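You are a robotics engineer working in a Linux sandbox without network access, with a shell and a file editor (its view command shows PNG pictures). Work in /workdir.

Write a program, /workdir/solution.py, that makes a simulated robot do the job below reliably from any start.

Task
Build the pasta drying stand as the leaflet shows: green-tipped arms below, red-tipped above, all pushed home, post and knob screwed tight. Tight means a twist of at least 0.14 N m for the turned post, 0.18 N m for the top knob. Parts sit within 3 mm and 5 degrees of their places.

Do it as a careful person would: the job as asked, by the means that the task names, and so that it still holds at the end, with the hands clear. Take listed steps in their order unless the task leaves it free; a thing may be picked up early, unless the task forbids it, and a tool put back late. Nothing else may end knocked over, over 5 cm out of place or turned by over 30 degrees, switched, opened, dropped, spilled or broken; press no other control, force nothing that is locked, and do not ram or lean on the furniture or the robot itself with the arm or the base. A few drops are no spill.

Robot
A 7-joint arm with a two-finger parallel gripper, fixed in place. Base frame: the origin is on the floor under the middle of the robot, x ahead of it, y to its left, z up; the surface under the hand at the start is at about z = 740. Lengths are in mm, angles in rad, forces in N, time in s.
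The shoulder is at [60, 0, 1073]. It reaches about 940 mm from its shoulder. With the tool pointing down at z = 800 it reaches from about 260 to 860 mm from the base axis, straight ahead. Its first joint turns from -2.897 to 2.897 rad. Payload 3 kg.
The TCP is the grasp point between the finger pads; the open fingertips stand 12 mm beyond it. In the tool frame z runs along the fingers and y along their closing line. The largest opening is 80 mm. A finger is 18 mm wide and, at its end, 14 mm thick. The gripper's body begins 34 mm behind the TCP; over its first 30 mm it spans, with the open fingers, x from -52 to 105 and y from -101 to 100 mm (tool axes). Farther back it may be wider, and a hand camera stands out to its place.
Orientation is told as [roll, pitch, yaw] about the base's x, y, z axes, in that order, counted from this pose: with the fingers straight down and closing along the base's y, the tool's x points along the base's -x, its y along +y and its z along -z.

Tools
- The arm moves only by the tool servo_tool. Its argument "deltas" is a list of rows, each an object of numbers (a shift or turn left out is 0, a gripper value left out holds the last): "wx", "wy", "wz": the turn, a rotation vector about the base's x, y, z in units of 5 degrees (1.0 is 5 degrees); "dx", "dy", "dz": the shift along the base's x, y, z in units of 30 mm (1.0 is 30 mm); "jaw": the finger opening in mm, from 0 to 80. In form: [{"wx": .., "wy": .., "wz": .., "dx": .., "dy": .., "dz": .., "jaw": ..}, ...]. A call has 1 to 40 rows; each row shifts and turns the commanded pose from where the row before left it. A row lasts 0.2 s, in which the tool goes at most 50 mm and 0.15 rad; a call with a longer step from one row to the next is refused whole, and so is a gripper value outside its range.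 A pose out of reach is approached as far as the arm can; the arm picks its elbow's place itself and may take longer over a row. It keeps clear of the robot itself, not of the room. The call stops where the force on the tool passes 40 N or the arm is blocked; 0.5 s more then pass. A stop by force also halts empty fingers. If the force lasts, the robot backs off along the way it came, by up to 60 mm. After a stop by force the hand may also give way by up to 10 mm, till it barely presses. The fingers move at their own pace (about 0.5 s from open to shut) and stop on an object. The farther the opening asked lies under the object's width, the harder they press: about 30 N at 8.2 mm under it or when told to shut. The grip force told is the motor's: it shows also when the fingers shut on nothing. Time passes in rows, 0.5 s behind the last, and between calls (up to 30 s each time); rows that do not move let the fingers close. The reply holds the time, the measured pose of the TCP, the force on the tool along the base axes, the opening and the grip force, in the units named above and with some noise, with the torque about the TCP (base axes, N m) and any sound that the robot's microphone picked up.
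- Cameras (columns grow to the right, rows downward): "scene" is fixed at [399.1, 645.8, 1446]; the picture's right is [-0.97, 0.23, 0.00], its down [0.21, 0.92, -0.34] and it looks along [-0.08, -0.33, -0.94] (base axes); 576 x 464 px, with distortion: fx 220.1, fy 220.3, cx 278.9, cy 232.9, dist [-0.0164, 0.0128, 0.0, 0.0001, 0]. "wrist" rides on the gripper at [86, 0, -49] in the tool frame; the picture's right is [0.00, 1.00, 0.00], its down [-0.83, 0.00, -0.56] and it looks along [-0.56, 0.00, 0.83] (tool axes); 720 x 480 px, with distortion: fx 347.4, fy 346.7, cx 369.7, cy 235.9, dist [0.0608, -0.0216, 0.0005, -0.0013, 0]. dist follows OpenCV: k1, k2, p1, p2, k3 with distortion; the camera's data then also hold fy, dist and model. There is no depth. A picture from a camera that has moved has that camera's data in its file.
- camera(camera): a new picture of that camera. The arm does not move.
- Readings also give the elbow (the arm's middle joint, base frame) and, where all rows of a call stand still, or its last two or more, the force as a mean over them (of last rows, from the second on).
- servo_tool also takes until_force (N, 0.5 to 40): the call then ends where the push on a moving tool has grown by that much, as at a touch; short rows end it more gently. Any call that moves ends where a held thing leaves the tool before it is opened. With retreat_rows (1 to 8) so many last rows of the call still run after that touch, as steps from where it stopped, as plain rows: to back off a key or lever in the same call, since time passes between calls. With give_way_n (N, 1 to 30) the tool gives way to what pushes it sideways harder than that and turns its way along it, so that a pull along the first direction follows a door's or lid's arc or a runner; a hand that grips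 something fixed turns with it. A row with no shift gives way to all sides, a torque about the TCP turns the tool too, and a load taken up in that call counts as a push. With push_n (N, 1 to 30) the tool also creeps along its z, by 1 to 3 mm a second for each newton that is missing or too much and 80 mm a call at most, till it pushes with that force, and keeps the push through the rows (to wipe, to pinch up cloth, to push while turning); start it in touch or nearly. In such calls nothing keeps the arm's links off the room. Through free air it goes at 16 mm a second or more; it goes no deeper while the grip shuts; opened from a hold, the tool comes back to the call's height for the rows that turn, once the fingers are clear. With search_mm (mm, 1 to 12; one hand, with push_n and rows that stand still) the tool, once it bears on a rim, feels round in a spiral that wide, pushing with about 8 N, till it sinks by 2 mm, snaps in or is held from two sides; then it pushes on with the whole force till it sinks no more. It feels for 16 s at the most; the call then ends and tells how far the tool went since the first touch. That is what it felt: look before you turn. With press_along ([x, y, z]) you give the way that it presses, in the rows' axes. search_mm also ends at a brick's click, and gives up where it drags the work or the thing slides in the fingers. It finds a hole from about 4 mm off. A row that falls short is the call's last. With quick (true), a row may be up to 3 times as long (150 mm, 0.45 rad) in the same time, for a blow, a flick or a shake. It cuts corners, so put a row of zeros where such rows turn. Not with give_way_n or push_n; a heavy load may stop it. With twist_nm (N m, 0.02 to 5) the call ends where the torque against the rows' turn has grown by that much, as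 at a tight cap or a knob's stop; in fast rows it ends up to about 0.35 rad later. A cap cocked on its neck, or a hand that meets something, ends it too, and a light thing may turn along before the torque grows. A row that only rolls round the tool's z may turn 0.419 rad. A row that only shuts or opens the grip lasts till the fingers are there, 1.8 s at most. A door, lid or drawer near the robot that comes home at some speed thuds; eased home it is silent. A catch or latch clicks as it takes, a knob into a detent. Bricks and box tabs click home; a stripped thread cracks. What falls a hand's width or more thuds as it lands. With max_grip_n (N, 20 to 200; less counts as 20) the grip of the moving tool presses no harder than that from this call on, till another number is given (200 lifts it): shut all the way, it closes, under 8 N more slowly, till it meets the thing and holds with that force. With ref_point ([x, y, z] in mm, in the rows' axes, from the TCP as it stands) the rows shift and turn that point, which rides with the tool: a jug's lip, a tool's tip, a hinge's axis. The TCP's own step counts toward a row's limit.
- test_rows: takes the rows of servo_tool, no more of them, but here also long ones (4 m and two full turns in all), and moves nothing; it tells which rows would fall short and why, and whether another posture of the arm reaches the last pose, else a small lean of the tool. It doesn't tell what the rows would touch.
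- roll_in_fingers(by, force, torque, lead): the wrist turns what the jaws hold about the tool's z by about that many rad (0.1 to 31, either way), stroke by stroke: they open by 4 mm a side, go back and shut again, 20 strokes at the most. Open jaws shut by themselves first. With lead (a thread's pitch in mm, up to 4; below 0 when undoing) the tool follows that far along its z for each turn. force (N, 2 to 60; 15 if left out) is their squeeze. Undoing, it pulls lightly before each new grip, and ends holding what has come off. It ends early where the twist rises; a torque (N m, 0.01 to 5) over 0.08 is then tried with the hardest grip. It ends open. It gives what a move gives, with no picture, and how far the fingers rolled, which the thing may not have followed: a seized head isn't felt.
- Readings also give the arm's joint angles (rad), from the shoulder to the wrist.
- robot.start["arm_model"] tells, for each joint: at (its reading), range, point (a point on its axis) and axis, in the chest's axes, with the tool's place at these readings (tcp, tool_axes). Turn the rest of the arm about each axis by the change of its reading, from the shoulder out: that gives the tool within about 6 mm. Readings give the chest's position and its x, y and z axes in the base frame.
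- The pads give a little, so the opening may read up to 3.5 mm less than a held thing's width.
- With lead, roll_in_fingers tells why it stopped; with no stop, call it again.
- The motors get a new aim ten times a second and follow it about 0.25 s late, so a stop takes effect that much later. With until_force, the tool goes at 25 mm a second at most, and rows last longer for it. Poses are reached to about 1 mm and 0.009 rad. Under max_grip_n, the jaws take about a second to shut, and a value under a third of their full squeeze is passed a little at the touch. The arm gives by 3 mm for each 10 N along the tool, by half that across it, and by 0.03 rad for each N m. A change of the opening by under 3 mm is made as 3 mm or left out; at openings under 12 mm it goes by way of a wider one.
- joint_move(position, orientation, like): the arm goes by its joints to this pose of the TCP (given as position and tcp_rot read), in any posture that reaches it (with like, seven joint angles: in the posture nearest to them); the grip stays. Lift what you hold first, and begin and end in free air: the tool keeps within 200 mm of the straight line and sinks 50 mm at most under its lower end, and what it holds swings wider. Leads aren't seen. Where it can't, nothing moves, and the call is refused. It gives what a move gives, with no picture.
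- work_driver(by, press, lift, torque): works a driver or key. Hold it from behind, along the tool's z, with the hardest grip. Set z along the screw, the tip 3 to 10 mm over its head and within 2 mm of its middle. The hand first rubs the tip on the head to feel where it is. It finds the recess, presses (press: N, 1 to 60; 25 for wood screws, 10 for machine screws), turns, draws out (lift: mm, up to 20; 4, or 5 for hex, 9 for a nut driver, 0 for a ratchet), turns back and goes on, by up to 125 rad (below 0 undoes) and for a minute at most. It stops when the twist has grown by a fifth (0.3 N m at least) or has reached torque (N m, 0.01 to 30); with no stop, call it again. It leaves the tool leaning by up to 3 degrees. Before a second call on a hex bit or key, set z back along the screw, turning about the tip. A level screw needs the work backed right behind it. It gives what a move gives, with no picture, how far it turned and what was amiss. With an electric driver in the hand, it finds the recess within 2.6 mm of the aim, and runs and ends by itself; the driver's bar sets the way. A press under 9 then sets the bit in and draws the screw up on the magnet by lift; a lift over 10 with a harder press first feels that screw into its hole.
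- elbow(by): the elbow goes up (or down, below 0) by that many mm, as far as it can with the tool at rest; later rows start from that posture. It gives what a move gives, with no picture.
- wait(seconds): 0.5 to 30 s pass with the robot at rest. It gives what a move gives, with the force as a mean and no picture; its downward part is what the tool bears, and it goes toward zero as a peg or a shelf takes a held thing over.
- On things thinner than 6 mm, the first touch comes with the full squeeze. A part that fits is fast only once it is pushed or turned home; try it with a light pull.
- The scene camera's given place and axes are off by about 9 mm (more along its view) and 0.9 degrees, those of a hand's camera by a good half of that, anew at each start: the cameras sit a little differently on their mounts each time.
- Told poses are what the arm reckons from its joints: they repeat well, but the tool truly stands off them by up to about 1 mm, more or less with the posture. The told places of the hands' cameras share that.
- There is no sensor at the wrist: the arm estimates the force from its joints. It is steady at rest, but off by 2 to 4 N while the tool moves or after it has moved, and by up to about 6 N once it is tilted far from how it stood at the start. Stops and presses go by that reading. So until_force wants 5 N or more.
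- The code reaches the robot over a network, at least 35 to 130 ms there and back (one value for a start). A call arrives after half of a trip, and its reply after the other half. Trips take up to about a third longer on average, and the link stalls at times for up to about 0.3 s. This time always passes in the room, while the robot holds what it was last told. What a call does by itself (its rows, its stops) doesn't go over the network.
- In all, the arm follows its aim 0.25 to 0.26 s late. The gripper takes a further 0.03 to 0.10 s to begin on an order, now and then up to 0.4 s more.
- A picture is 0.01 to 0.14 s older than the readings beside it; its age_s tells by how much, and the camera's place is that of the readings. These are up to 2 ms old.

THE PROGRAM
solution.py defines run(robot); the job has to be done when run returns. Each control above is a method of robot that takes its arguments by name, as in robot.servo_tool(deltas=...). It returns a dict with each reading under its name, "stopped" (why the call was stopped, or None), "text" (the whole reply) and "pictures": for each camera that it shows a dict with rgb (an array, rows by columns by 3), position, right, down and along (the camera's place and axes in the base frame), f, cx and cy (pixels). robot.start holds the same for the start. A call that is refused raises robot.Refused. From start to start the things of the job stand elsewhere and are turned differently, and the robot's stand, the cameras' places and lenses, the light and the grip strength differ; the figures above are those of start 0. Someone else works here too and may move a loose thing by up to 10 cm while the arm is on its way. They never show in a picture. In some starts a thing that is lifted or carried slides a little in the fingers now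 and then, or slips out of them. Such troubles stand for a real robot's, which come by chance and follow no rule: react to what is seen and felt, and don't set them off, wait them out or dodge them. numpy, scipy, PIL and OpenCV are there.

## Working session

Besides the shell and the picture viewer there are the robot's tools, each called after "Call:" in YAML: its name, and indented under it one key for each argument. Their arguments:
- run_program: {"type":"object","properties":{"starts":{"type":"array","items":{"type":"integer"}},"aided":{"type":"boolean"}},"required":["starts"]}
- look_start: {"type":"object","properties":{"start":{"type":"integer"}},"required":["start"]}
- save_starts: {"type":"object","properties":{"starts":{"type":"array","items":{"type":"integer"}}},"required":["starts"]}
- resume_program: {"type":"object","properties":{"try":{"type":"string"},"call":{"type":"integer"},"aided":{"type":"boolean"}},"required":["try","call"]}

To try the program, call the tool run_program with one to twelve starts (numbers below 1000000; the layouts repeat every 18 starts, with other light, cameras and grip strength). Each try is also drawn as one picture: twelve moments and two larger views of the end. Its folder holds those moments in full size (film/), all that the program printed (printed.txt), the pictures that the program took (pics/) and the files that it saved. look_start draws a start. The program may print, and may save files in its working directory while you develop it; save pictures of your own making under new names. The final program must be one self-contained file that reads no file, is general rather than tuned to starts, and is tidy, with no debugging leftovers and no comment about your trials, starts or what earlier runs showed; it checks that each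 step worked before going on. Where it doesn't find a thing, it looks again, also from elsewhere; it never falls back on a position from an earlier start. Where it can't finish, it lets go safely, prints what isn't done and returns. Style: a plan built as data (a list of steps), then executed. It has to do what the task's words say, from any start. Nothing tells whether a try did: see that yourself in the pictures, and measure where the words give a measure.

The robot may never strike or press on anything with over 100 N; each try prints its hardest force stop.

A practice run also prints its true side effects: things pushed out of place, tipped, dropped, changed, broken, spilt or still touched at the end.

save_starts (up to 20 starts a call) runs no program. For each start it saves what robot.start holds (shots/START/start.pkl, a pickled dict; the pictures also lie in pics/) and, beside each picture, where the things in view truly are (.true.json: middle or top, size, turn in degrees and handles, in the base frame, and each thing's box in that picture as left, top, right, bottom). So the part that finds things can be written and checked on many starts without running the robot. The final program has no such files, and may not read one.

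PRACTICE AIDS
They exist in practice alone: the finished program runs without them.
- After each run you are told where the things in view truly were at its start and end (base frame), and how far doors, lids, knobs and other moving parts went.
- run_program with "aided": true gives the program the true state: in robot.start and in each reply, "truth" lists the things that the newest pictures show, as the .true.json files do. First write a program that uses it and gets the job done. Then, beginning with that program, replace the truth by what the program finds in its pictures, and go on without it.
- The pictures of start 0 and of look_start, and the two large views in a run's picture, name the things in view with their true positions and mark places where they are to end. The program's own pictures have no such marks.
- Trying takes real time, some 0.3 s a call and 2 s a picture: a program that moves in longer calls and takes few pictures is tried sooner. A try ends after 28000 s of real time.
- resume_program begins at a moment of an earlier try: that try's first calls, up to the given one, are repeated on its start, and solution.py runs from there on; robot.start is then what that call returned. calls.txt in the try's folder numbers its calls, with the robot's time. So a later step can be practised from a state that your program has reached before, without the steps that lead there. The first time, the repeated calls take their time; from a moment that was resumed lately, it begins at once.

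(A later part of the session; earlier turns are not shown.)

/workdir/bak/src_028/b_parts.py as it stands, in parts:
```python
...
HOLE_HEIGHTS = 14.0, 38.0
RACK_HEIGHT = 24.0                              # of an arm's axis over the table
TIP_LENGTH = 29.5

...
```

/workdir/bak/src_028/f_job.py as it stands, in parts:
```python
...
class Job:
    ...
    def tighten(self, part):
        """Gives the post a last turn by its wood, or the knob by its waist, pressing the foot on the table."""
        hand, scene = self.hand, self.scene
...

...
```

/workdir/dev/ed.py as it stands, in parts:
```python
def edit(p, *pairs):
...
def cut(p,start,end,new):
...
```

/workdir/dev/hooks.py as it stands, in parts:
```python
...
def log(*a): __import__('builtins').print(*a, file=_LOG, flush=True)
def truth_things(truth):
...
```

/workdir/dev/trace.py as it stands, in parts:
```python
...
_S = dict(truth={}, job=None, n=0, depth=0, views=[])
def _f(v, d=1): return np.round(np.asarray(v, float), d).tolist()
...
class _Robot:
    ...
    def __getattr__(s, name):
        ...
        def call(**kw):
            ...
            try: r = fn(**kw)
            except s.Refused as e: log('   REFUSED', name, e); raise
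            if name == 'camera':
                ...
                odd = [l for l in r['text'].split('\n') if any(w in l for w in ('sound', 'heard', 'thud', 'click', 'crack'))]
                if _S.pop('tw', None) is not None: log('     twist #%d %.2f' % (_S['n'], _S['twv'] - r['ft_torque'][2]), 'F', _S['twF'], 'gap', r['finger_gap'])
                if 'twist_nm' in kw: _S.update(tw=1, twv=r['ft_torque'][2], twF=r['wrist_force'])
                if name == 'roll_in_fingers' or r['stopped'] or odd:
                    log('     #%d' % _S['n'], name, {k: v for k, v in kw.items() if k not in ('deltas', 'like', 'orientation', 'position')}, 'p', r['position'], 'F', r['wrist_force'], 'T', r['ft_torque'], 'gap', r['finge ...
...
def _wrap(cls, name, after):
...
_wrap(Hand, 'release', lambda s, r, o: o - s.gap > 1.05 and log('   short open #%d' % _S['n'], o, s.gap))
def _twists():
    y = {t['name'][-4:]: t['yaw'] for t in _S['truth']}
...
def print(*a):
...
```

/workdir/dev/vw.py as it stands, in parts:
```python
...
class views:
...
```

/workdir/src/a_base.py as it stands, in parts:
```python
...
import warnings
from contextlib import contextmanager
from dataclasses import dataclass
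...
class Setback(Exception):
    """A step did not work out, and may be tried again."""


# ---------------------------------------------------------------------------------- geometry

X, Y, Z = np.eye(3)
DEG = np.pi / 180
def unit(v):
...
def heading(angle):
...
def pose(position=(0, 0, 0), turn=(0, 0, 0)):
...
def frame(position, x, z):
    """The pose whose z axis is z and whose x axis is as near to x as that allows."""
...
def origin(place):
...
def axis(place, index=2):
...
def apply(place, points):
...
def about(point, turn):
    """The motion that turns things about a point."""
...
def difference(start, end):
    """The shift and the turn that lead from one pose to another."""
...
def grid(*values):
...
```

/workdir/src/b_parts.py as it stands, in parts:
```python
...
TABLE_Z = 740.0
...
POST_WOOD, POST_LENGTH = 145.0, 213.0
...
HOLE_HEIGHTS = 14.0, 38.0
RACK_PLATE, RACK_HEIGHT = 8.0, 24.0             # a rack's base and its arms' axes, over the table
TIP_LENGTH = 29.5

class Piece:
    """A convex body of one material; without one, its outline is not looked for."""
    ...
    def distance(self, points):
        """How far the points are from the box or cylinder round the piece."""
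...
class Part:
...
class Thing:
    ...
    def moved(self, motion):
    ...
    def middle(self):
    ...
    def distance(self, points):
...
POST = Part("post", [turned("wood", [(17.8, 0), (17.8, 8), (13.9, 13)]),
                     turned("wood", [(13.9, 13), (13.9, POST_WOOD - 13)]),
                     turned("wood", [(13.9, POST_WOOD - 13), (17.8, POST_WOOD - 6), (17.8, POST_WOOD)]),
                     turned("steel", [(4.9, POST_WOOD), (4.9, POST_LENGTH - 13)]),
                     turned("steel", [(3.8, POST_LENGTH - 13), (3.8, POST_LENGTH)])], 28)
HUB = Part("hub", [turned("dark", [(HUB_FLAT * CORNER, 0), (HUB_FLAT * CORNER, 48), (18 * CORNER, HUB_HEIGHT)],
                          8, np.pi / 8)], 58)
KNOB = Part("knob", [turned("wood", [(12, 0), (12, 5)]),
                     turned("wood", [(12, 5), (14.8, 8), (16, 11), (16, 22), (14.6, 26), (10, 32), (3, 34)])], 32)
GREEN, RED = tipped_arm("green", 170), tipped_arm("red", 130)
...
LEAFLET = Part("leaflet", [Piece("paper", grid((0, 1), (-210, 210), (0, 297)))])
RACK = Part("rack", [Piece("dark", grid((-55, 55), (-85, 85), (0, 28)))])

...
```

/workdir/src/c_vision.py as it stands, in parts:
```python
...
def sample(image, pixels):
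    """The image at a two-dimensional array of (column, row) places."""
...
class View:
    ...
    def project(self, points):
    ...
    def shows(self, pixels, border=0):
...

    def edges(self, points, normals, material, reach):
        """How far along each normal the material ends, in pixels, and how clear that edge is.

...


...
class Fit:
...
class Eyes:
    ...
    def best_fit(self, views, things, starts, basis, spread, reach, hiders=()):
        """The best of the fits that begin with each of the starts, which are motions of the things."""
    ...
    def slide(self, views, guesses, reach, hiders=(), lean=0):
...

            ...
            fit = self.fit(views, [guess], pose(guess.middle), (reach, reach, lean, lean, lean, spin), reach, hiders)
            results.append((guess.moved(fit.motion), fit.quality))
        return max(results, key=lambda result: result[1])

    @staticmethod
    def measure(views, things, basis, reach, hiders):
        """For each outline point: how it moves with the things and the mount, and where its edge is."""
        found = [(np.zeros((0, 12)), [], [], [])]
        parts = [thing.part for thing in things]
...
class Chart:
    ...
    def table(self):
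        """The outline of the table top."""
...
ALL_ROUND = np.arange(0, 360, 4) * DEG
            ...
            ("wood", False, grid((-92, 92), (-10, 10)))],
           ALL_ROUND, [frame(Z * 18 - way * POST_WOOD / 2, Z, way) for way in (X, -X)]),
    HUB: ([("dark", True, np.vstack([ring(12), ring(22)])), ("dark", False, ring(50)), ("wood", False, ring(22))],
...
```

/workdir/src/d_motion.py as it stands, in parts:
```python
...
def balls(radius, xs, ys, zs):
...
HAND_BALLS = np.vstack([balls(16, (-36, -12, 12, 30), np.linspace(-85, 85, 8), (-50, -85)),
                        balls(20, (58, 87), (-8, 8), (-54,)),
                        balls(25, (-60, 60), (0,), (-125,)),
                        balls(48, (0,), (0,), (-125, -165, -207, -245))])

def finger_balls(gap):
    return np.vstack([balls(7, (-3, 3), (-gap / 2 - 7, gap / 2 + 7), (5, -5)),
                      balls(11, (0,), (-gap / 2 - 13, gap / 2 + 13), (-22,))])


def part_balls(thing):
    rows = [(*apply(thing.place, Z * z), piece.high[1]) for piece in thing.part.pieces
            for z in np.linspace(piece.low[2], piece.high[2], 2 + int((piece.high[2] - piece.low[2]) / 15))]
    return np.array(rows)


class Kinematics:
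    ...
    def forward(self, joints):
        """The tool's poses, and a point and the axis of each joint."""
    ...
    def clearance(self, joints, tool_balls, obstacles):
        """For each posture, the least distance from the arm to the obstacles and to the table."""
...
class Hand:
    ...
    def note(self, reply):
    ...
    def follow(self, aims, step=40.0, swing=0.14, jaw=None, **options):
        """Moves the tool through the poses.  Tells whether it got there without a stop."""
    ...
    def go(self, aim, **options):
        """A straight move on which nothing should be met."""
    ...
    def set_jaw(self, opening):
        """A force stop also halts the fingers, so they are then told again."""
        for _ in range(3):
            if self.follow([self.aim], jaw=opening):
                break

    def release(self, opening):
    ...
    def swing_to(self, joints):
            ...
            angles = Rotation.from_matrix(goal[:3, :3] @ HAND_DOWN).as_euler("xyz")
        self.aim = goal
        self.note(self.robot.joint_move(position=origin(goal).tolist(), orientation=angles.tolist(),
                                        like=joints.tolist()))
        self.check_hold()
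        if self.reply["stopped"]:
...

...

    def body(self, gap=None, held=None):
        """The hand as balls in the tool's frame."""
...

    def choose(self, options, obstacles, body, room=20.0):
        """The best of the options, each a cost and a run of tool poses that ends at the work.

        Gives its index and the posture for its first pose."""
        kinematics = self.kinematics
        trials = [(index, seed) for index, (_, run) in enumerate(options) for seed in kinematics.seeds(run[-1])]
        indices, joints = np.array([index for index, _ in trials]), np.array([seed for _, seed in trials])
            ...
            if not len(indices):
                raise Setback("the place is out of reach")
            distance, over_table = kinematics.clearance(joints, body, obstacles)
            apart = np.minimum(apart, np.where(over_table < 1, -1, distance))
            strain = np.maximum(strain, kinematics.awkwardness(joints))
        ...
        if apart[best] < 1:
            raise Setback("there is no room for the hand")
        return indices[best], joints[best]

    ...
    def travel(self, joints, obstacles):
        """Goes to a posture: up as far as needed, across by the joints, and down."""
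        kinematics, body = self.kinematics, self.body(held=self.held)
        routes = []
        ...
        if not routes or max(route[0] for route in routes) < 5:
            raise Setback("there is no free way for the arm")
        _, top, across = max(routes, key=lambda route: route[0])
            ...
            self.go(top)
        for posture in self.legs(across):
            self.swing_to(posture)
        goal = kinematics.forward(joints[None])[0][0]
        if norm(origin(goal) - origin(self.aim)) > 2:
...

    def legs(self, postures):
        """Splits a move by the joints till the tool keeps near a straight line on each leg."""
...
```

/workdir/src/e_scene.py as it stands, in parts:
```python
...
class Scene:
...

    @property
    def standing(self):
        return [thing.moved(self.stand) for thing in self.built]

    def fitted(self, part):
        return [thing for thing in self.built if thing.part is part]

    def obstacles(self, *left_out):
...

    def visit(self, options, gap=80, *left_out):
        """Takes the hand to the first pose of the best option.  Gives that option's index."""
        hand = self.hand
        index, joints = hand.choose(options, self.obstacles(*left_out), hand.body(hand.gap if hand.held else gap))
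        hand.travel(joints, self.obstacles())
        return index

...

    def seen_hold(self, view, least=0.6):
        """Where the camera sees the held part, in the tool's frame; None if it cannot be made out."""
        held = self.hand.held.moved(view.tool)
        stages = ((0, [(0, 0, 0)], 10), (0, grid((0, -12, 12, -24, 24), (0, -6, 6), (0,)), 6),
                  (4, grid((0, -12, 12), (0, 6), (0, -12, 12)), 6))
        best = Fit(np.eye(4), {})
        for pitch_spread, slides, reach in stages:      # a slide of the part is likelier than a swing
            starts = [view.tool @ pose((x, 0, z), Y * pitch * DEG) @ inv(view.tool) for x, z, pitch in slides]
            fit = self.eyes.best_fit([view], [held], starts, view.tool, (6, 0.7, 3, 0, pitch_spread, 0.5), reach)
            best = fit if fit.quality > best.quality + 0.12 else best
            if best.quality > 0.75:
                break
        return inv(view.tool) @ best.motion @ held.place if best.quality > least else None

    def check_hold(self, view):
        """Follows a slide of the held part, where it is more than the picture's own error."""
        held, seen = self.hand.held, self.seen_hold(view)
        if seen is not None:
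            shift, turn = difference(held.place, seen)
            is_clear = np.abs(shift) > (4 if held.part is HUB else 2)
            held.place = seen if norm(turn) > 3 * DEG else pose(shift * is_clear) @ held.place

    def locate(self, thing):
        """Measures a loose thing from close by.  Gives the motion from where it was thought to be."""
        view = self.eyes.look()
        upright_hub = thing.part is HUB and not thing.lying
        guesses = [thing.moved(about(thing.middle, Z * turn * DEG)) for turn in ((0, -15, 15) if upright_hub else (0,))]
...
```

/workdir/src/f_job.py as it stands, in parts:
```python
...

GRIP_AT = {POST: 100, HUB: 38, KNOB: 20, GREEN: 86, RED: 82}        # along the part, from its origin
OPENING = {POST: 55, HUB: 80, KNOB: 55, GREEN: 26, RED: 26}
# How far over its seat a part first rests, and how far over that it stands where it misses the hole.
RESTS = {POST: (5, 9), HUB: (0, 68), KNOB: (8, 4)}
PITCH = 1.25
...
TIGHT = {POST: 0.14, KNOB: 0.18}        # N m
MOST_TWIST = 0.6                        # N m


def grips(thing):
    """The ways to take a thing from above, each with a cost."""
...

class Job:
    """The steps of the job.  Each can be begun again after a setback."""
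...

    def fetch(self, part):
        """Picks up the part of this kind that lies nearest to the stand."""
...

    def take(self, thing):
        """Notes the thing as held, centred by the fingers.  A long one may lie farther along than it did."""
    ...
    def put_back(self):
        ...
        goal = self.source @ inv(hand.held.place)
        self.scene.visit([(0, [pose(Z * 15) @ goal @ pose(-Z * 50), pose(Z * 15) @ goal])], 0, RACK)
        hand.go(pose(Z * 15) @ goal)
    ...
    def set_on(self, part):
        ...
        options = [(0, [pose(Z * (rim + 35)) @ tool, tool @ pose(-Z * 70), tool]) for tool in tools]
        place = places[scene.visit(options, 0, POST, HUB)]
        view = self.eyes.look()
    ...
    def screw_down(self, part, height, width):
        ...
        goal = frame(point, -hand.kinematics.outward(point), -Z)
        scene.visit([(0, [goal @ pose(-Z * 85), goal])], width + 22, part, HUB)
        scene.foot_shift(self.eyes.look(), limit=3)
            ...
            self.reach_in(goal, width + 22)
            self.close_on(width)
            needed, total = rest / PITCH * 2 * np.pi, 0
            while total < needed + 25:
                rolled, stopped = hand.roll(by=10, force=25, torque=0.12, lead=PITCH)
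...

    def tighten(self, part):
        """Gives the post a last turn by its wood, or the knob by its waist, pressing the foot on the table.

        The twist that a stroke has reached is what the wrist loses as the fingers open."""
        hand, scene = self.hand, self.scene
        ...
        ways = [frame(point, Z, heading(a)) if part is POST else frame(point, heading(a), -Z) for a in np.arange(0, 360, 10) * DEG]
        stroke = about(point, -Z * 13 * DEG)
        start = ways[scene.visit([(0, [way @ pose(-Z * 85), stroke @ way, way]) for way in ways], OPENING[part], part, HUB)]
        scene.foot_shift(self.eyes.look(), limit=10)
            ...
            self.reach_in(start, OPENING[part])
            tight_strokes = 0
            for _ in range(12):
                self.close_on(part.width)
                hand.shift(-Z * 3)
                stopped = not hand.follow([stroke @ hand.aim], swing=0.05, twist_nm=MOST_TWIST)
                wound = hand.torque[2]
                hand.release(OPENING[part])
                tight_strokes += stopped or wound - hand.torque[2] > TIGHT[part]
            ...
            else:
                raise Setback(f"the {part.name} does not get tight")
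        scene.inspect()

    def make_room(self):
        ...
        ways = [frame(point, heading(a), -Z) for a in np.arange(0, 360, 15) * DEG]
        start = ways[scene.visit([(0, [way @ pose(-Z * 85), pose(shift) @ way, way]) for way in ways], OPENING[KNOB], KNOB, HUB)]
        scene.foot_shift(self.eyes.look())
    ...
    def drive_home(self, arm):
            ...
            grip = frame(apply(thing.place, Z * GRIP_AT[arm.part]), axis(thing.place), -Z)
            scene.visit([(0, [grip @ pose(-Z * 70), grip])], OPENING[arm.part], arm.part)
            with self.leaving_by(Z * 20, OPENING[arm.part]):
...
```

View /workdir/dev/m.png

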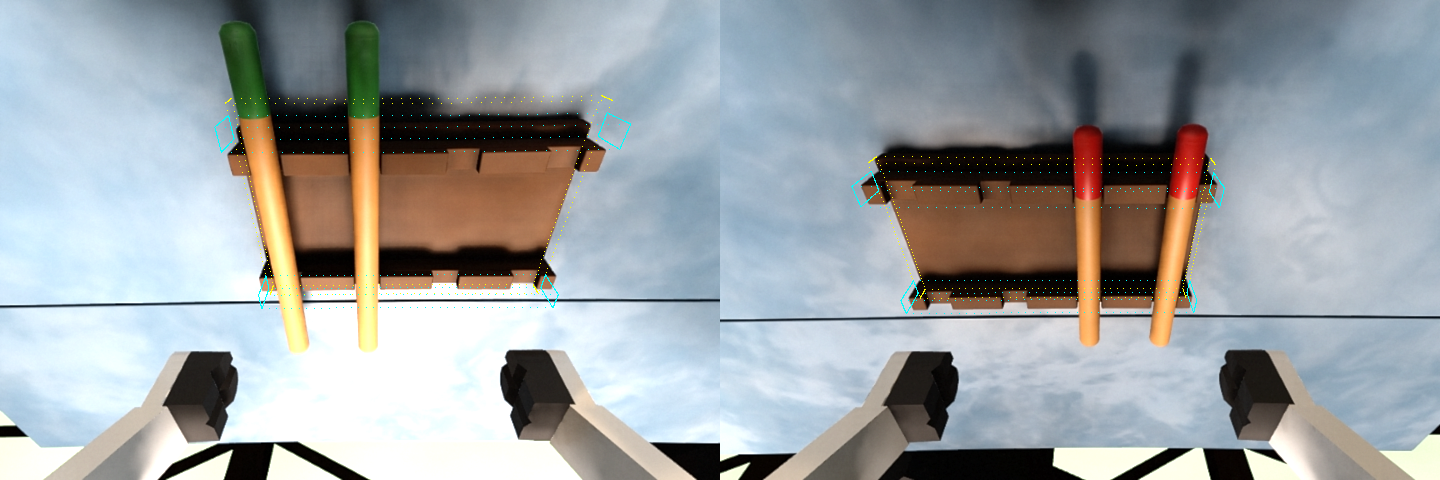

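```bash
cd /workdir && cat > dev/x.py <<'EOF'
exec(open('/workdir/dev/vw.py').read())
def ev(view,post):
    line=axis(post.place); side=unit(np.cross(line,post.middle-origin(view.camera)))
    pts=apply(post.place,np.outer(np.arange(POST_WOOD+12,POST_LENGTH-10,4),Z))[:,None]+np.arange(-4,4.1,1)[:,None]*side
    px=view.project(pts)
    if not view.shows(px).all(): return None
    tone=sample(np.log(view.rgb.sum(axis=2)+20),px)
    return np.median(tone.std(axis=1)), np.mean(1-sample(np.maximum(view.maps['table'],np.maximum(view.maps['wood'],view.maps['dark'])),px))
for r in ['028_start%d'%s for s in (0,1,4,5,8,9,10,11)]+['027_start2','027_start3','027_start7']:
    V=views(r); out=[]
    for n in list(V)[:4]:
        v=V[n]; T=[t for t in truth_things(v.d['truth']) if t.part is POST]
        v.eyes.mount=V.D[list(V)[12]]['mount']
        if not T: continue
        p=T[0]; f=Thing(POST,p.place@pose(Z*POST_WOOD,X*np.pi))
        a,b=ev(v,p),ev(v,f)
        if a and b: out.append('%.2f/%.2f %.2f/%.2f'%(a[0],b[0],a[1],b[1]))
    print(r,' | '.join(out))
EOF
timeout 300 python3 dev/x.py
```

```text
028_start0 0.27/0.02 0.65/0.00 | 0.27/0.01 0.64/0.00 | 0.31/0.01 0.67/0.06
028_start1 0.26/0.01 0.76/0.00 | 0.23/0.01 0.80/0.06
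028_start4 0.30/0.01 0.74/0.26 | 0.28/0.01 0.66/0.39
028_start5 0.14/0.00 0.65/0.00 | 0.17/0.01 0.93/0.00
028_start8 0.30/0.01 0.56/0.04 | 0.18/0.01 0.64/0.06 | 0.17/0.01 0.71/0.05
028_start9 0.34/0.02 0.71/0.00 | 0.36/0.02 0.78/0.00
028_start10 0.44/0.01 0.68/0.04 | 0.39/0.01 0.71/0.06 | 0.25/0.01 0.77/0.07
028_start11 0.03/0.03 0.05/0.00 | 0.12/0.03 0.28/0.05 | 0.11/0.02 0.23/0.00
027_start2 0.32/0.01 0.59/0.09 | 0.28/0.01 0.69/0.00
027_start3 0.29/0.01 0.77/0.06 | 0.30/0.02 0.74/0.00 | 0.28/0.01 0.79/0.05
027_start7 0.15/0.02 0.86/0.00 | 0.19/0.01 0.78/0.00
```

```bash
cd /workdir && cat > dev/x.py <<'EOF'
exec(open('/workdir/dev/ed.py').read())
edit('src/b_parts.py',
('RACK_PLATE, RACK_HEIGHT = 8.0, 24.0             # a rack\'s base and its arms\' axes, over the table\n','RACK_HEIGHT = 24.0                              # of an arm\'s axis over the table\n'),
('''RACK = Part("rack", [Piece("dark", grid((-55, 55), (-85, 85), (0, 28)))])''',
'''RACK = Part("rack", [Piece("dark", grid(xs, (-79, 79), zs))
                     for xs, zs in (((-45, 45), (0, 8)), ((-40, -30), (8, 23)), ((30, 40), (8, 23)))])'''))
edit('src/c_vision.py',
('''    def edges(self, points, normals, material, reach):''','''    def pin_evidence(self, post):
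        """How much the place of the post's pin shows the streaks of polished steel."""
        side = unit(np.cross(axis(post.place), post.middle - origin(self.camera)))
        spine = apply(post.place, np.outer(np.arange(POST_WOOD + 12, POST_LENGTH - 10, 4), Z))
        pixels = self.project(spine[:, None] + np.outer(np.arange(-4, 5), side))
        other = np.max([sample(self.maps[name], pixels) for name in ("table", "wood", "dark")], axis=0)
        contrast = sample(np.log(self.rgb.sum(axis=2) + 20), pixels).std(axis=1)
        return np.median(contrast) * (1 - other).mean() * self.shows(pixels).all()

    def edges(self, points, normals, material, reach):'''),
('''            results.append((guess.moved(fit.motion), fit.quality))
        return max(results, key=lambda result: result[1])
''','''            results.append((guess.moved(fit.motion), fit.quality))
        thing, quality = max(results, key=lambda result: result[1])
        if thing.part is POST and len(views) > 1:       # its wood looks alike from both ends
            ways = [thing, Thing(POST, thing.place @ pose(Z * POST_WOOD, X * np.pi))]
            thing = max(ways, key=lambda way: sum(view.pin_evidence(way) for view in views))
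        return thing, quality
'''),
('''           ALL_ROUND, [frame(Z * 18 - way * POST_WOOD / 2, Z, way) for way in (X, -X)]),''','''           ALL_ROUND, [frame(Z * 18 - X * POST_WOOD / 2, Z, X)]),'''))
edit('src/d_motion.py',
('''def finger_balls(gap):
    return np.vstack([balls(7, (-3, 3), (-gap / 2 - 7, gap / 2 + 7), (5, -5)),
                      balls(11, (0,), (-gap / 2 - 13, gap / 2 + 13), (-22,))])
''','''def finger_balls(gap):
    one = np.vstack([balls(0, (-9, 0, 9), (0, 14), (12,)), balls(7, (-2, 2), (7,), (5, -5)), balls(11, (0,), (13,), (-22,))])
    return np.vstack([(one + (0, gap / 2, 0, 0)) * (1, side, 1, 1) for side in (-1, 1)])


def room_for(tools, tool_balls, obstacles):
    """For each pose of the tool, the least distance from its balls to the obstacles and the table."""
    centres = tool_balls[:, :3] @ tools[:, :3, :3].transpose(0, 2, 1) + tools[:, None, :3, 3]
    distances = [centres[..., 2] - TABLE_Z] + [thing.distance(centres) for thing in obstacles]
    return (np.min(distances, axis=0) - tool_balls[:, 3]).min(axis=1)
'''),
('''        """A force stop also halts the fingers, so they are then told again."""
        for _ in range(3):
            if self.follow([self.aim], jaw=opening):
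''','''        """A limit on the grip, even a high one, makes it shut gently.  A force stop halts it, so it is told again."""
        for _ in range(3):
            if self.follow([self.aim], jaw=opening, max_grip_n=200 if opening else 100):
'''),
('''        for posture in self.legs(across):
            self.swing_to(posture)
''','''        self.swing(across)
'''))
cut('src/d_motion.py','    def legs(self, postures):',None,'''    def swing(self, postures):
        """A move by the joints, split till the robot takes it and the tool keeps near a straight line."""
        tools = self.kinematics.forward(postures)[0]
        path = tools[:, :3, 3]
        stray = norm(path - np.linspace(path[0], path[-1], len(path)), axis=1).max()
        sag = min(path[0, 2], path[-1, 2]) - path[:, 2].min()
        if stray < 120 and sag < 25:
            with suppress(self.robot.Refused):
                return self.swing_to(postures[-1])
        if len(path) < 4:
            return self.go(tools[-1])
        half = len(path) // 2
        self.swing(postures[:half + 1])
        self.swing(postures[half:])

''')
edit('src/d_motion.py',
('''        self.aim = goal
        self.note(self.robot.joint_move(position=origin(goal).tolist(), orientation=angles.tolist(),
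                                        like=joints.tolist()))
''','''        reply = self.robot.joint_move(position=origin(goal).tolist(), orientation=angles.tolist(), like=joints.tolist())
        self.aim = goal
        self.note(reply)
'''))
cut('src/d_motion.py','    def body(self, gap=None, held=None):','    def choose(','''    @property
    def body(self):
        """The hand and what it holds, as balls in the tool's frame."""
        return np.vstack([HAND_BALLS, finger_balls(self.gap)] + ([part_balls(self.held)] if self.held else []))

''')
edit('src/d_motion.py',('kinematics, body = self.kinematics, self.body(held=self.held)','kinematics, body = self.kinematics, self.body'))
edit('src/a_base.py',('from contextlib import contextmanager','from contextlib import contextmanager, suppress'))
edit('src/e_scene.py',
('''    def visit(self, options, gap=80, *left_out):
        """Takes the hand to the first pose of the best option.  Gives that option's index."""
        hand = self.hand
        index, joints = hand.choose(options, self.obstacles(*left_out), hand.body(hand.gap if hand.held else gap))
''','''    def visit(self, options, *left_out):
        """Takes the hand to the first pose of the option that suits the arm best.  Gives that option's index."""
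        hand = self.hand
        index, joints = hand.choose(options, self.obstacles(*left_out))
'''))
edit('src/d_motion.py',('def choose(self, options, obstacles, body, room=20.0):','def choose(self, options, obstacles, room=20.0):'),
('kinematics.clearance(joints, body, obstacles)\n            apart','kinematics.clearance(joints, HAND_BALLS, obstacles)\n            apart'))
cut('src/e_scene.py','    def seen_hold(','    def locate(','''    def seen_hold(self, view, least=0.6):
        """Where the camera sees the held part, in the tool's frame; None if it cannot be made out."""
        held, best = self.hand.held.moved(view.tool), Fit(np.eye(4), {})
        for slides, reach in (([(0, 0, 0)], 10), (grid((0, -12, 12, -24), (0, -6, 6), (0, -12, 12)), 6)):
            starts = [view.tool @ pose((x, 0, z), Y * pitch * DEG) @ inv(view.tool) for x, z, pitch in slides]
            slid, swung = (self.eyes.best_fit([view], [held], starts, view.tool, (6, 0.7, 3, 0, pitch, 0.5), reach)
                           for pitch in (0, 4))
            has_swung = norm(difference(np.eye(4), swung.motion)[1]) > 2 * DEG and swung.quality > slid.quality - 0.02
            fit = swung if has_swung else slid
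            best = fit if fit.quality > best.quality + 0.12 else best
            if best.quality > 0.75:
                break
        return inv(view.tool) @ best.motion @ held.place if best.quality > least else None

    def check_hold(self, view):
        """Follows a slide or swing of the held part, where it is more than the picture's own error."""
        held, seen = self.hand.held, self.seen_hold(view)
        if seen is not None:
            shift, turn = difference(held.place, seen)
            doubt = 2 if held.part is not HUB else 4
            if abs(turn[1]) > doubt * DEG:
                held.place = pose(shift * (1, 0, 1)) @ about(origin(held.place), Y * turn[1]) @ held.place
            else:
                held.place = pose(shift * (1, 0, 1) * (np.abs(shift) > doubt)) @ held.place

''')
cut('src/f_job.py','GRIP_AT =','# How far over its seat','''GRIP_AT = {POST: 100, HUB: 38, KNOB: 20, GREEN: 86, RED: 82}        # along the part, from its origin
OTHER_GRIPS = {POST: (115, 85, 70, 58), HUB: (), KNOB: (), GREEN: (78, 98, 110, 125, 140), RED: (77, 92, 102, 112)}
OPENING = {POST: 55, HUB: 80, KNOB: 55, GREEN: 26, RED: 26}
''')
cut('src/f_job.py','def grips(thing):','class Job','''def hand_turns(thing):
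    """How the hand may be turned to take a thing from above, each with a cost."""
    line, pitches = axis(thing.place), (0, 6, -6, 15, -15)
    if thing.lying:
        squares = [frame((0, 0, 0), line, np.cross(line, np.cross(line, Z)))]
        rolls = (0,) if thing.part is HUB else (0, -7, 7, -14, 14, -25, 25, -40, 40)
    else:
        turns = np.arange(0, 360, 45 if thing.part is HUB else 15) * DEG
        squares, rolls = [frame((0, 0, 0), thing.place[:3, :3] @ heading(turn), -Z) for turn in turns], (0,)
        pitches += (30, -30, 45)
    return [(abs(roll) / 3 + abs(pitch), square @ pose(turn=X * roll * DEG) @ pose(turn=Y * pitch * DEG))
            for square, roll, pitch in itertools.product(squares, rolls, pitches)]


def grips(thing, obstacles):
    """For each turn of the hand, the best grip for which there is room: its cost, pose and opening."""
    part = thing.part
    near = [other for other in obstacles if other.distance(thing.middle) < 250]
    spots = grid((GRIP_AT[part], *OTHER_GRIPS[part]), (0, 3, 6))        # along the part, and short of it
    for turn_cost, turn in hand_turns(thing):
        tools = np.array([pose(apply(thing.place, Z * along)) @ turn @ pose(-Z * short) for along, short in spots])
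        found = []
        for opening in (OPENING[part], part.width + 8):
            room = np.min([room_for(tools @ pose(-Z * back), finger_balls(opening), near) for back in (0, 12, 24)]
                          + [room_for(tools, HAND_BALLS, near + [thing])], axis=0)
            costs = (turn_cost + np.abs(spots[:, 0] - GRIP_AT[part]) / 4 + spots[:, 1] + 2 * (opening < OPENING[part])
                     + 20 * np.maximum(1 - room / 4, 0) ** 2)
            found += [(cost, tool, opening) for cost, tool, fits in zip(costs, tools, room > 0.5) if fits]
        if found:
            yield min(found, key=lambda grip: grip[0])


''')
cut('src/f_job.py','    def fetch(self, part):','    def take(self','''    def hover(self, things):
        """Takes the hand over the first of the things that it can grip.  Gives that one, the grip and the opening."""
        for thing in things:
            ways = list(grips(thing, self.scene.obstacles(thing)))
            options = [(cost, [grip @ pose(-Z * 85), pose(Z * 15) @ grip, grip]) for cost, grip, _ in ways]
            with suppress(NoRoom):
                return thing, *ways[self.scene.visit(options, thing)][1:]
        raise NoRoom(f"the hand cannot get at a {things[0].part.name}")

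    def fetch(self, part):
        """Picks up a part of this kind: the uppermost, or the nearest to the stand."""
        hand, scene = self.hand, self.scene
        if hand.held:
            return
        things = [thing for thing in scene.loose if thing.part is part]
        if not things:
            raise Setback(f"no {part.name} is to be seen")
        things.sort(key=lambda thing: norm(thing.middle - origin(scene.stand)) - 50 * thing.middle[2])
        for _ in range(3):
            thing, grip, opening = self.hover(things)
            goal = scene.locate(thing) @ grip
            shift, turn = difference(grip, goal)
            if norm(shift) < 3 and norm(turn) < 5 * DEG:
                break
        with self.leaving_by(Z * 15, opening):
            self.reach_in(goal, opening)
            self.close_on(part.width)
            self.take(thing)
        hand.go(pose(Z * 15) @ goal @ pose(-Z * 50))

''')
edit('src/a_base.py',('''    """A step did not work out, and may be tried again."""
''','''    """A step did not work out, and may be tried again."""


class NoRoom(Setback):
    """The arm cannot get to a place."""
'''))
edit('src/d_motion.py',('raise Setback("the place is out of reach")','raise NoRoom("the place is out of reach")'),
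('raise Setback("there is no room for the hand")','raise NoRoom("there is no room for the hand")'),
('raise Setback("there is no free way for the arm")','raise NoRoom("there is no free way for the arm")'),
('''        kinematics = self.kinematics
        trials =''','''        if not options:
            raise NoRoom("there is no room for the fingers")
        kinematics = self.kinematics
        trials ='''))
edit('src/f_job.py',
('pose(Z * 15) @ goal])], 0, RACK)','pose(Z * 15) @ goal])])'),
('scene.visit(options, 0, POST, HUB)','scene.visit(options, POST, HUB)'),
('[goal @ pose(-Z * 85), goal])], width + 22, part, HUB)','[goal @ pose(-Z * 85), goal])], part, HUB)'),
('for way in ways], OPENING[part], part, HUB)]','for way in ways], part, HUB)]'),
('for way in ways], OPENING[KNOB], KNOB, HUB)]','for way in ways], KNOB, HUB)]'),
('grip])], OPENING[arm.part], arm.part)','grip])], arm.part)'),
('''            self.close_on(width)
            needed''','''            self.close_on(width)
            hand.release(width + 8)
            needed'''),
('''pressing the foot on the table.

        The twist that a stroke has reached is what the wrist loses as the fingers open."""''','''pressing the foot on the table."""'''),
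('stroke = about(point, -Z * 13 * DEG)','stroke = about(point, -Z * STROKE)'),
('MOST_TWIST = 0.6                        # N m','MOST_TWIST = 0.6                        # N m\nSTROKE = 36 * DEG'),
('''    def tighten(self, part):''','''    def wring(self, part, point):
        """One hard stroke on the post or the knob.  Gives the most twist that the wrist bore in it."""
        hand = self.hand
        self.close_on(part.width)
        hand.shift(-Z * 3)
        readings = [hand.torque[2]]
        while len(readings) <= 6 and readings[-1] - readings[0] < MOST_TWIST:
            hand.go(about(point, -Z * STROKE / 6) @ hand.aim, swing=0.06)
            readings.append(hand.torque[2])
        hand.release(OPENING[part])
        return max(readings[1:]) - hand.torque[2]

    def tighten(self, part):'''))
cut('src/f_job.py','            tight_strokes = 0','            else:\n                raise Setback(f"the {part.name} does not get tight")','''            tight_strokes = 0
            for _ in range(8):
                tight_strokes += self.wring(part, point) > TIGHT[part]
                if tight_strokes == 2:
                    break
                hand.go(start)
''')
edit('dev/trace.py',("""                if _S.pop('tw', None) is not None: log('     twist #%d %.2f' % (_S['n'], _S['twv'] - r['ft_torque'][2]), 'F', _S['twF'], 'gap', r['finger_gap'])
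                if 'twist_nm' in kw: _S.update(tw=1, twv=r['ft_torque'][2], twF=r['wrist_force'])
""",""),
("def _twists():","""_wrap(Job, 'wring', lambda s, r, *a: log('   twist #%d %.2f' % (_S['n'], r)))
_wrap(Job, 'hover', lambda s, r, *a: log('   hover #%d' % _S['n'], r[0].part.name[:5], _f(origin(inv(r[1]) @ r[0].place)), 'lean', _f(axis(r[1]), 2), 'open', r[2]))
def _twists():"""),
("log('   REFUSED', name, e)","log('   REFUSED #%d' % _S['n'], name, e, _f(_S['job'].hand.joints, 2), _f(kw.get('like', 0), 2), _f(kw.get('position', 0), 0))"))
EOF
python3 dev/x.py && dev/build.sh && timeout 300 python3 dev/t_hold.py 034_start11 028_start0 | tr '|' '\n' | grep "none\|\[" | tr '\n' '|'
```

```text
 87 pos q0.92 off8.7 [0 0 9] p3 | 713 gre q0.88 off3.5 [ 1  0 -3] p-2 | 897 red q0.80 off26.0 [  3   1 -26] p-12 | 902 red q0.76 off22.1 [  2   1 -22] p-12 | 930 red q0.92 off9.9 [ 1  0 10] p6 | 934 red q0.91 off4.1 [ 0 -2  3] p0 | 956 red q0.81 off14.1 [ 2 -2 14] p9 | 990 red q0.82 off25.1 [  3   1 -25] p-12 | 1022 red q0.83 off25.2 [  3   1 -25] p-12 | 35 pos q0.89 off22.1 [-21  -1  -7] p-0 | 220 hub q0.79 off3.7 [-2  0  3] p0|
```

```bash
cd /workdir && ls src dev && wc -l src/* && cat src/a_base.py src/b_parts.py
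```

```text
dev:
build.sh
col.py
ed.py
env.py
gather.py
hooks.py
k1.py
last.sh
lay.png
lay.py
lay2.py
lg.sh
lib0.py
lib1.py
m.png
m2.png
mont.py
sc0.png
sc1.png
t_cal.py
t_dims.py
t_dims2.py
t_find.py
t_first.py
t_foot.py
t_hold.py
t_hole.py
t_stand.py
trace.py
vw.py
wr0.png
wr1.png
x.py

src:
a_base.py
b_parts.py
c_vision.py
d_motion.py
e_scene.py
f_job.py
   96 src/a_base.py
  118 src/b_parts.py
  353 src/c_vision.py
  303 src/d_motion.py
  231 src/e_scene.py
  465 src/f_job.py
 1566 total
"""Builds the pasta drying stand: post, hub, knob, four green-tipped and four red-tipped arms.

Lengths are in mm, angles in rad.  A pose is a 4 x 4 matrix, in the base frame unless said
otherwise.  A part's frame has its origin at its lower (or plain) end and its z along its axis.
"""
import itertools
import re
import warnings
from contextlib import contextmanager, suppress
from dataclasses import dataclass

import cv2
import numpy as np
from numpy.linalg import inv, norm
from scipy.spatial import ConvexHull
from scipy.spatial.transform import Rotation


class Setback(Exception):
    """A step did not work out, and may be tried again."""


class NoRoom(Setback):
    """The arm cannot get to a place."""


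# ---------------------------------------------------------------------------------- geometry

X, Y, Z = np.eye(3)
DEG = np.pi / 180


def unit(v):
    return np.asarray(v, float) / norm(v, axis=-1, keepdims=True)


def heading(angle):
    return np.array([np.cos(angle), np.sin(angle), 0.0])


def bearing(v):
    return np.arctan2(v[1], v[0])


def wrap(angle, period=2 * np.pi):
    return (angle + period / 2) % period - period / 2


def pose(position=(0, 0, 0), turn=(0, 0, 0)):
    result = np.eye(4)
    result[:3, :3] = cv2.Rodrigues(np.array(turn, float))[0]
    result[:3, 3] = position
    return result


def frame(position, x, z):
    """The pose whose z axis is z and whose x axis is as near to x as that allows."""
    z = unit(z)
    y = unit(np.cross(z, x))
    result = pose(position)
    result[:3, :3] = np.column_stack([np.cross(y, z), y, z])
    return result


def origin(place):
    return place[:3, 3]


def axis(place, index=2):
    return place[:3, index]


def apply(place, points):
    return np.asarray(points, float) @ place[:3, :3].T + place[:3, 3]


def about(point, turn):
    """The motion that turns things about a point."""
    return pose(point) @ pose(turn=turn) @ pose(-np.asarray(point, float))


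def difference(start, end):
    """The shift and the turn that lead from one pose to another."""
    return origin(end) - origin(start), Rotation.from_matrix(end[:3, :3] @ start[:3, :3].T).as_rotvec()


def between(start, end, count):
    """So many poses in even steps from start (left out) to end."""
    shift, turn = difference(start, end)
    return [pose(shift * s) @ about(origin(start), turn * s) @ start for s in np.arange(1, count + 1) / count]


def grid(*values):
    return np.array(list(itertools.product(*values)), float)


# ------------------------------------------------------------------------------------- parts

TABLE_Z = 740.0
TABLE_COLOUR = np.array([0.81, 1.0, 1.15])      # red, green and blue under white light
FOOT_TOP, STUD_TOP = 22.0, 36.0                 # heights over the table
POST_WOOD, POST_LENGTH = 145.0, 213.0
HUB_HEIGHT, HUB_FLAT, HOLE_BOTTOM = 56.0, 29.0, 8.0
HOLE_HEIGHTS = 14.0, 38.0
RACK_HEIGHT = 24.0                              # of an arm's axis over the table
TIP_LENGTH = 29.5


class Piece:
    """A convex body of one material; without one, its outline is not looked for."""

    def __init__(self, material, points, is_round=False):
        self.material, self.points, self.is_round = material, points, is_round
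        self.planes = np.unique(ConvexHull(points).equations.round(5), axis=0)
        self.low, self.high = points.min(axis=0), points.max(axis=0)

    def distance(self, points):
        """How far the points are from the box or cylinder round the piece."""
        offset, half = np.abs(points - (self.low + self.high) / 2), (self.high - self.low) / 2
        if self.is_round:
            offset, half = np.stack([norm(offset[..., :2], axis=-1), offset[..., 2]], axis=-1), half[1:]
        outside = offset - half
        return norm(np.maximum(outside, 0), axis=-1) + np.minimum(outside.max(axis=-1), 0)

    def entry(self, eye, points):
        """Where the rays from the eye enter the piece: 1 is at their points, inf is a miss."""
        height = self.planes[:, :3] @ eye + self.planes[:, 3]
        slope = (points - eye) @ self.planes[:, :3].T
        reach = -height / np.where(np.abs(slope) < 1e-9, 1e-9, slope)
        near = np.where(slope <= -1e-9, reach, 0).max(axis=1)
        far = np.where(slope > -1e-9, reach, np.inf).min(axis=1)
        return np.where(near < far, near, np.inf)


def turned(material, profile, sides=36, phase=0.0):
    """A body round the z axis, from (radius, height) pairs."""
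    angles = phase + np.arange(sides) * 2 * np.pi / sides
    return Piece(material, np.array([r * heading(a) + z * Z for r, z in profile for a in angles]), True)


@dataclass(eq=False)
class Part:
    name: str
    pieces: list
    width: float = 0.0      # where the fingers hold it

    @property
    def length(self):
        return max(piece.high[2] for piece in self.pieces)


@dataclass(eq=False)
class Thing:
    part: Part
    place: np.ndarray

    def moved(self, motion):
        return Thing(self.part, motion @ self.place)

    @property
    def middle(self):
        return apply(self.place, Z * self.part.length / 2)

    @property
    def lying(self):
        return abs(axis(self.place)[2]) < 0.7

    def offset(self, place):
        """How far the thing's ends are from where they would be in another place."""
        ends = np.outer((0, self.part.length), Z)
        return norm(apply(place, ends) - apply(self.place, ends), axis=1).max()

    def distance(self, points):
        local = apply(inv(self.place), points)
        return np.min([piece.distance(local) for piece in self.part.pieces], axis=0)


def tipped_arm(colour, length):
    wood = turned("wood", [(3.9, 0), (5.9, 3), (5.9, length - TIP_LENGTH)])
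    tip = turned(colour, [(5.9, length - TIP_LENGTH), (5.9, length - 3), (3.9, length)])
    return Part(f"{colour}-tipped arm", [wood, tip], 12)


CORNER = 1 / np.cos(np.pi / 8)
FOOT = Part("foot", [turned("bright", [(80, 18), (76, FOOT_TOP)], 96), turned(None, [(79, 0), (79, 17)], 24)])
POST = Part("post", [turned("wood", [(17.8, 0), (17.8, 8), (13.9, 13)]),
                     turned("wood", [(13.9, 13), (13.9, POST_WOOD - 13)]),
                     turned("wood", [(13.9, POST_WOOD - 13), (17.8, POST_WOOD - 6), (17.8, POST_WOOD)]),
                     turned("steel", [(4.9, POST_WOOD), (4.9, POST_LENGTH - 13)]),
                     turned("steel", [(3.8, POST_LENGTH - 13), (3.8, POST_LENGTH)])], 28)
HUB = Part("hub", [turned("dark", [(HUB_FLAT * CORNER, 0), (HUB_FLAT * CORNER, 48), (18 * CORNER, HUB_HEIGHT)],
                          8, np.pi / 8)], 58)
KNOB = Part("knob", [turned("wood", [(12, 0), (12, 5)]),
                     turned("wood", [(12, 5), (14.8, 8), (16, 11), (16, 22), (14.6, 26), (10, 32), (3, 34)])], 32)
GREEN, RED = tipped_arm("green", 170), tipped_arm("red", 130)
LEAFLET_LEAN = 28 * DEG
LEAFLET = Part("leaflet", [Piece("paper", grid((0, 1), (-210, 210), (0, 297)))])
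RACK = Part("rack", [Piece("dark", grid(xs, (-79, 79), zs))
                     for xs, zs in (((-45, 45), (0, 8)), ((-40, -30), (8, 23)), ((30, 40), (8, 23)))])

# The places of the parts in the stand, whose frame is the foot's with x along a low hole.
HUB_BASE = FOOT_TOP + POST_WOOD
SEAT = {FOOT: pose(), POST: pose(Z * FOOT_TOP), HUB: pose(Z * HUB_BASE), KNOB: pose(Z * (HUB_BASE + HUB_HEIGHT))}
HOLES = {part: [frame(heading(a) * HOLE_BOTTOM + Z * (HUB_BASE + height), Z, heading(a))
                for a in first + np.arange(4) * np.pi / 2]
         for part, height, first in zip((GREEN, RED), HOLE_HEIGHTS, (0, np.pi / 4))}


def fingers(gap):
    """The two fingers, in the tool's frame."""
    outline = [(x, y, z) for x in (-10, 10) for y, z in ((0, 13), (15, 13), (17, -8), (32, -36), (0, -36))]
    return Part("fingers", [Piece("finger", (outline + Y * gap / 2) * (1, side, 1)) for side in (-1, 1)])
```

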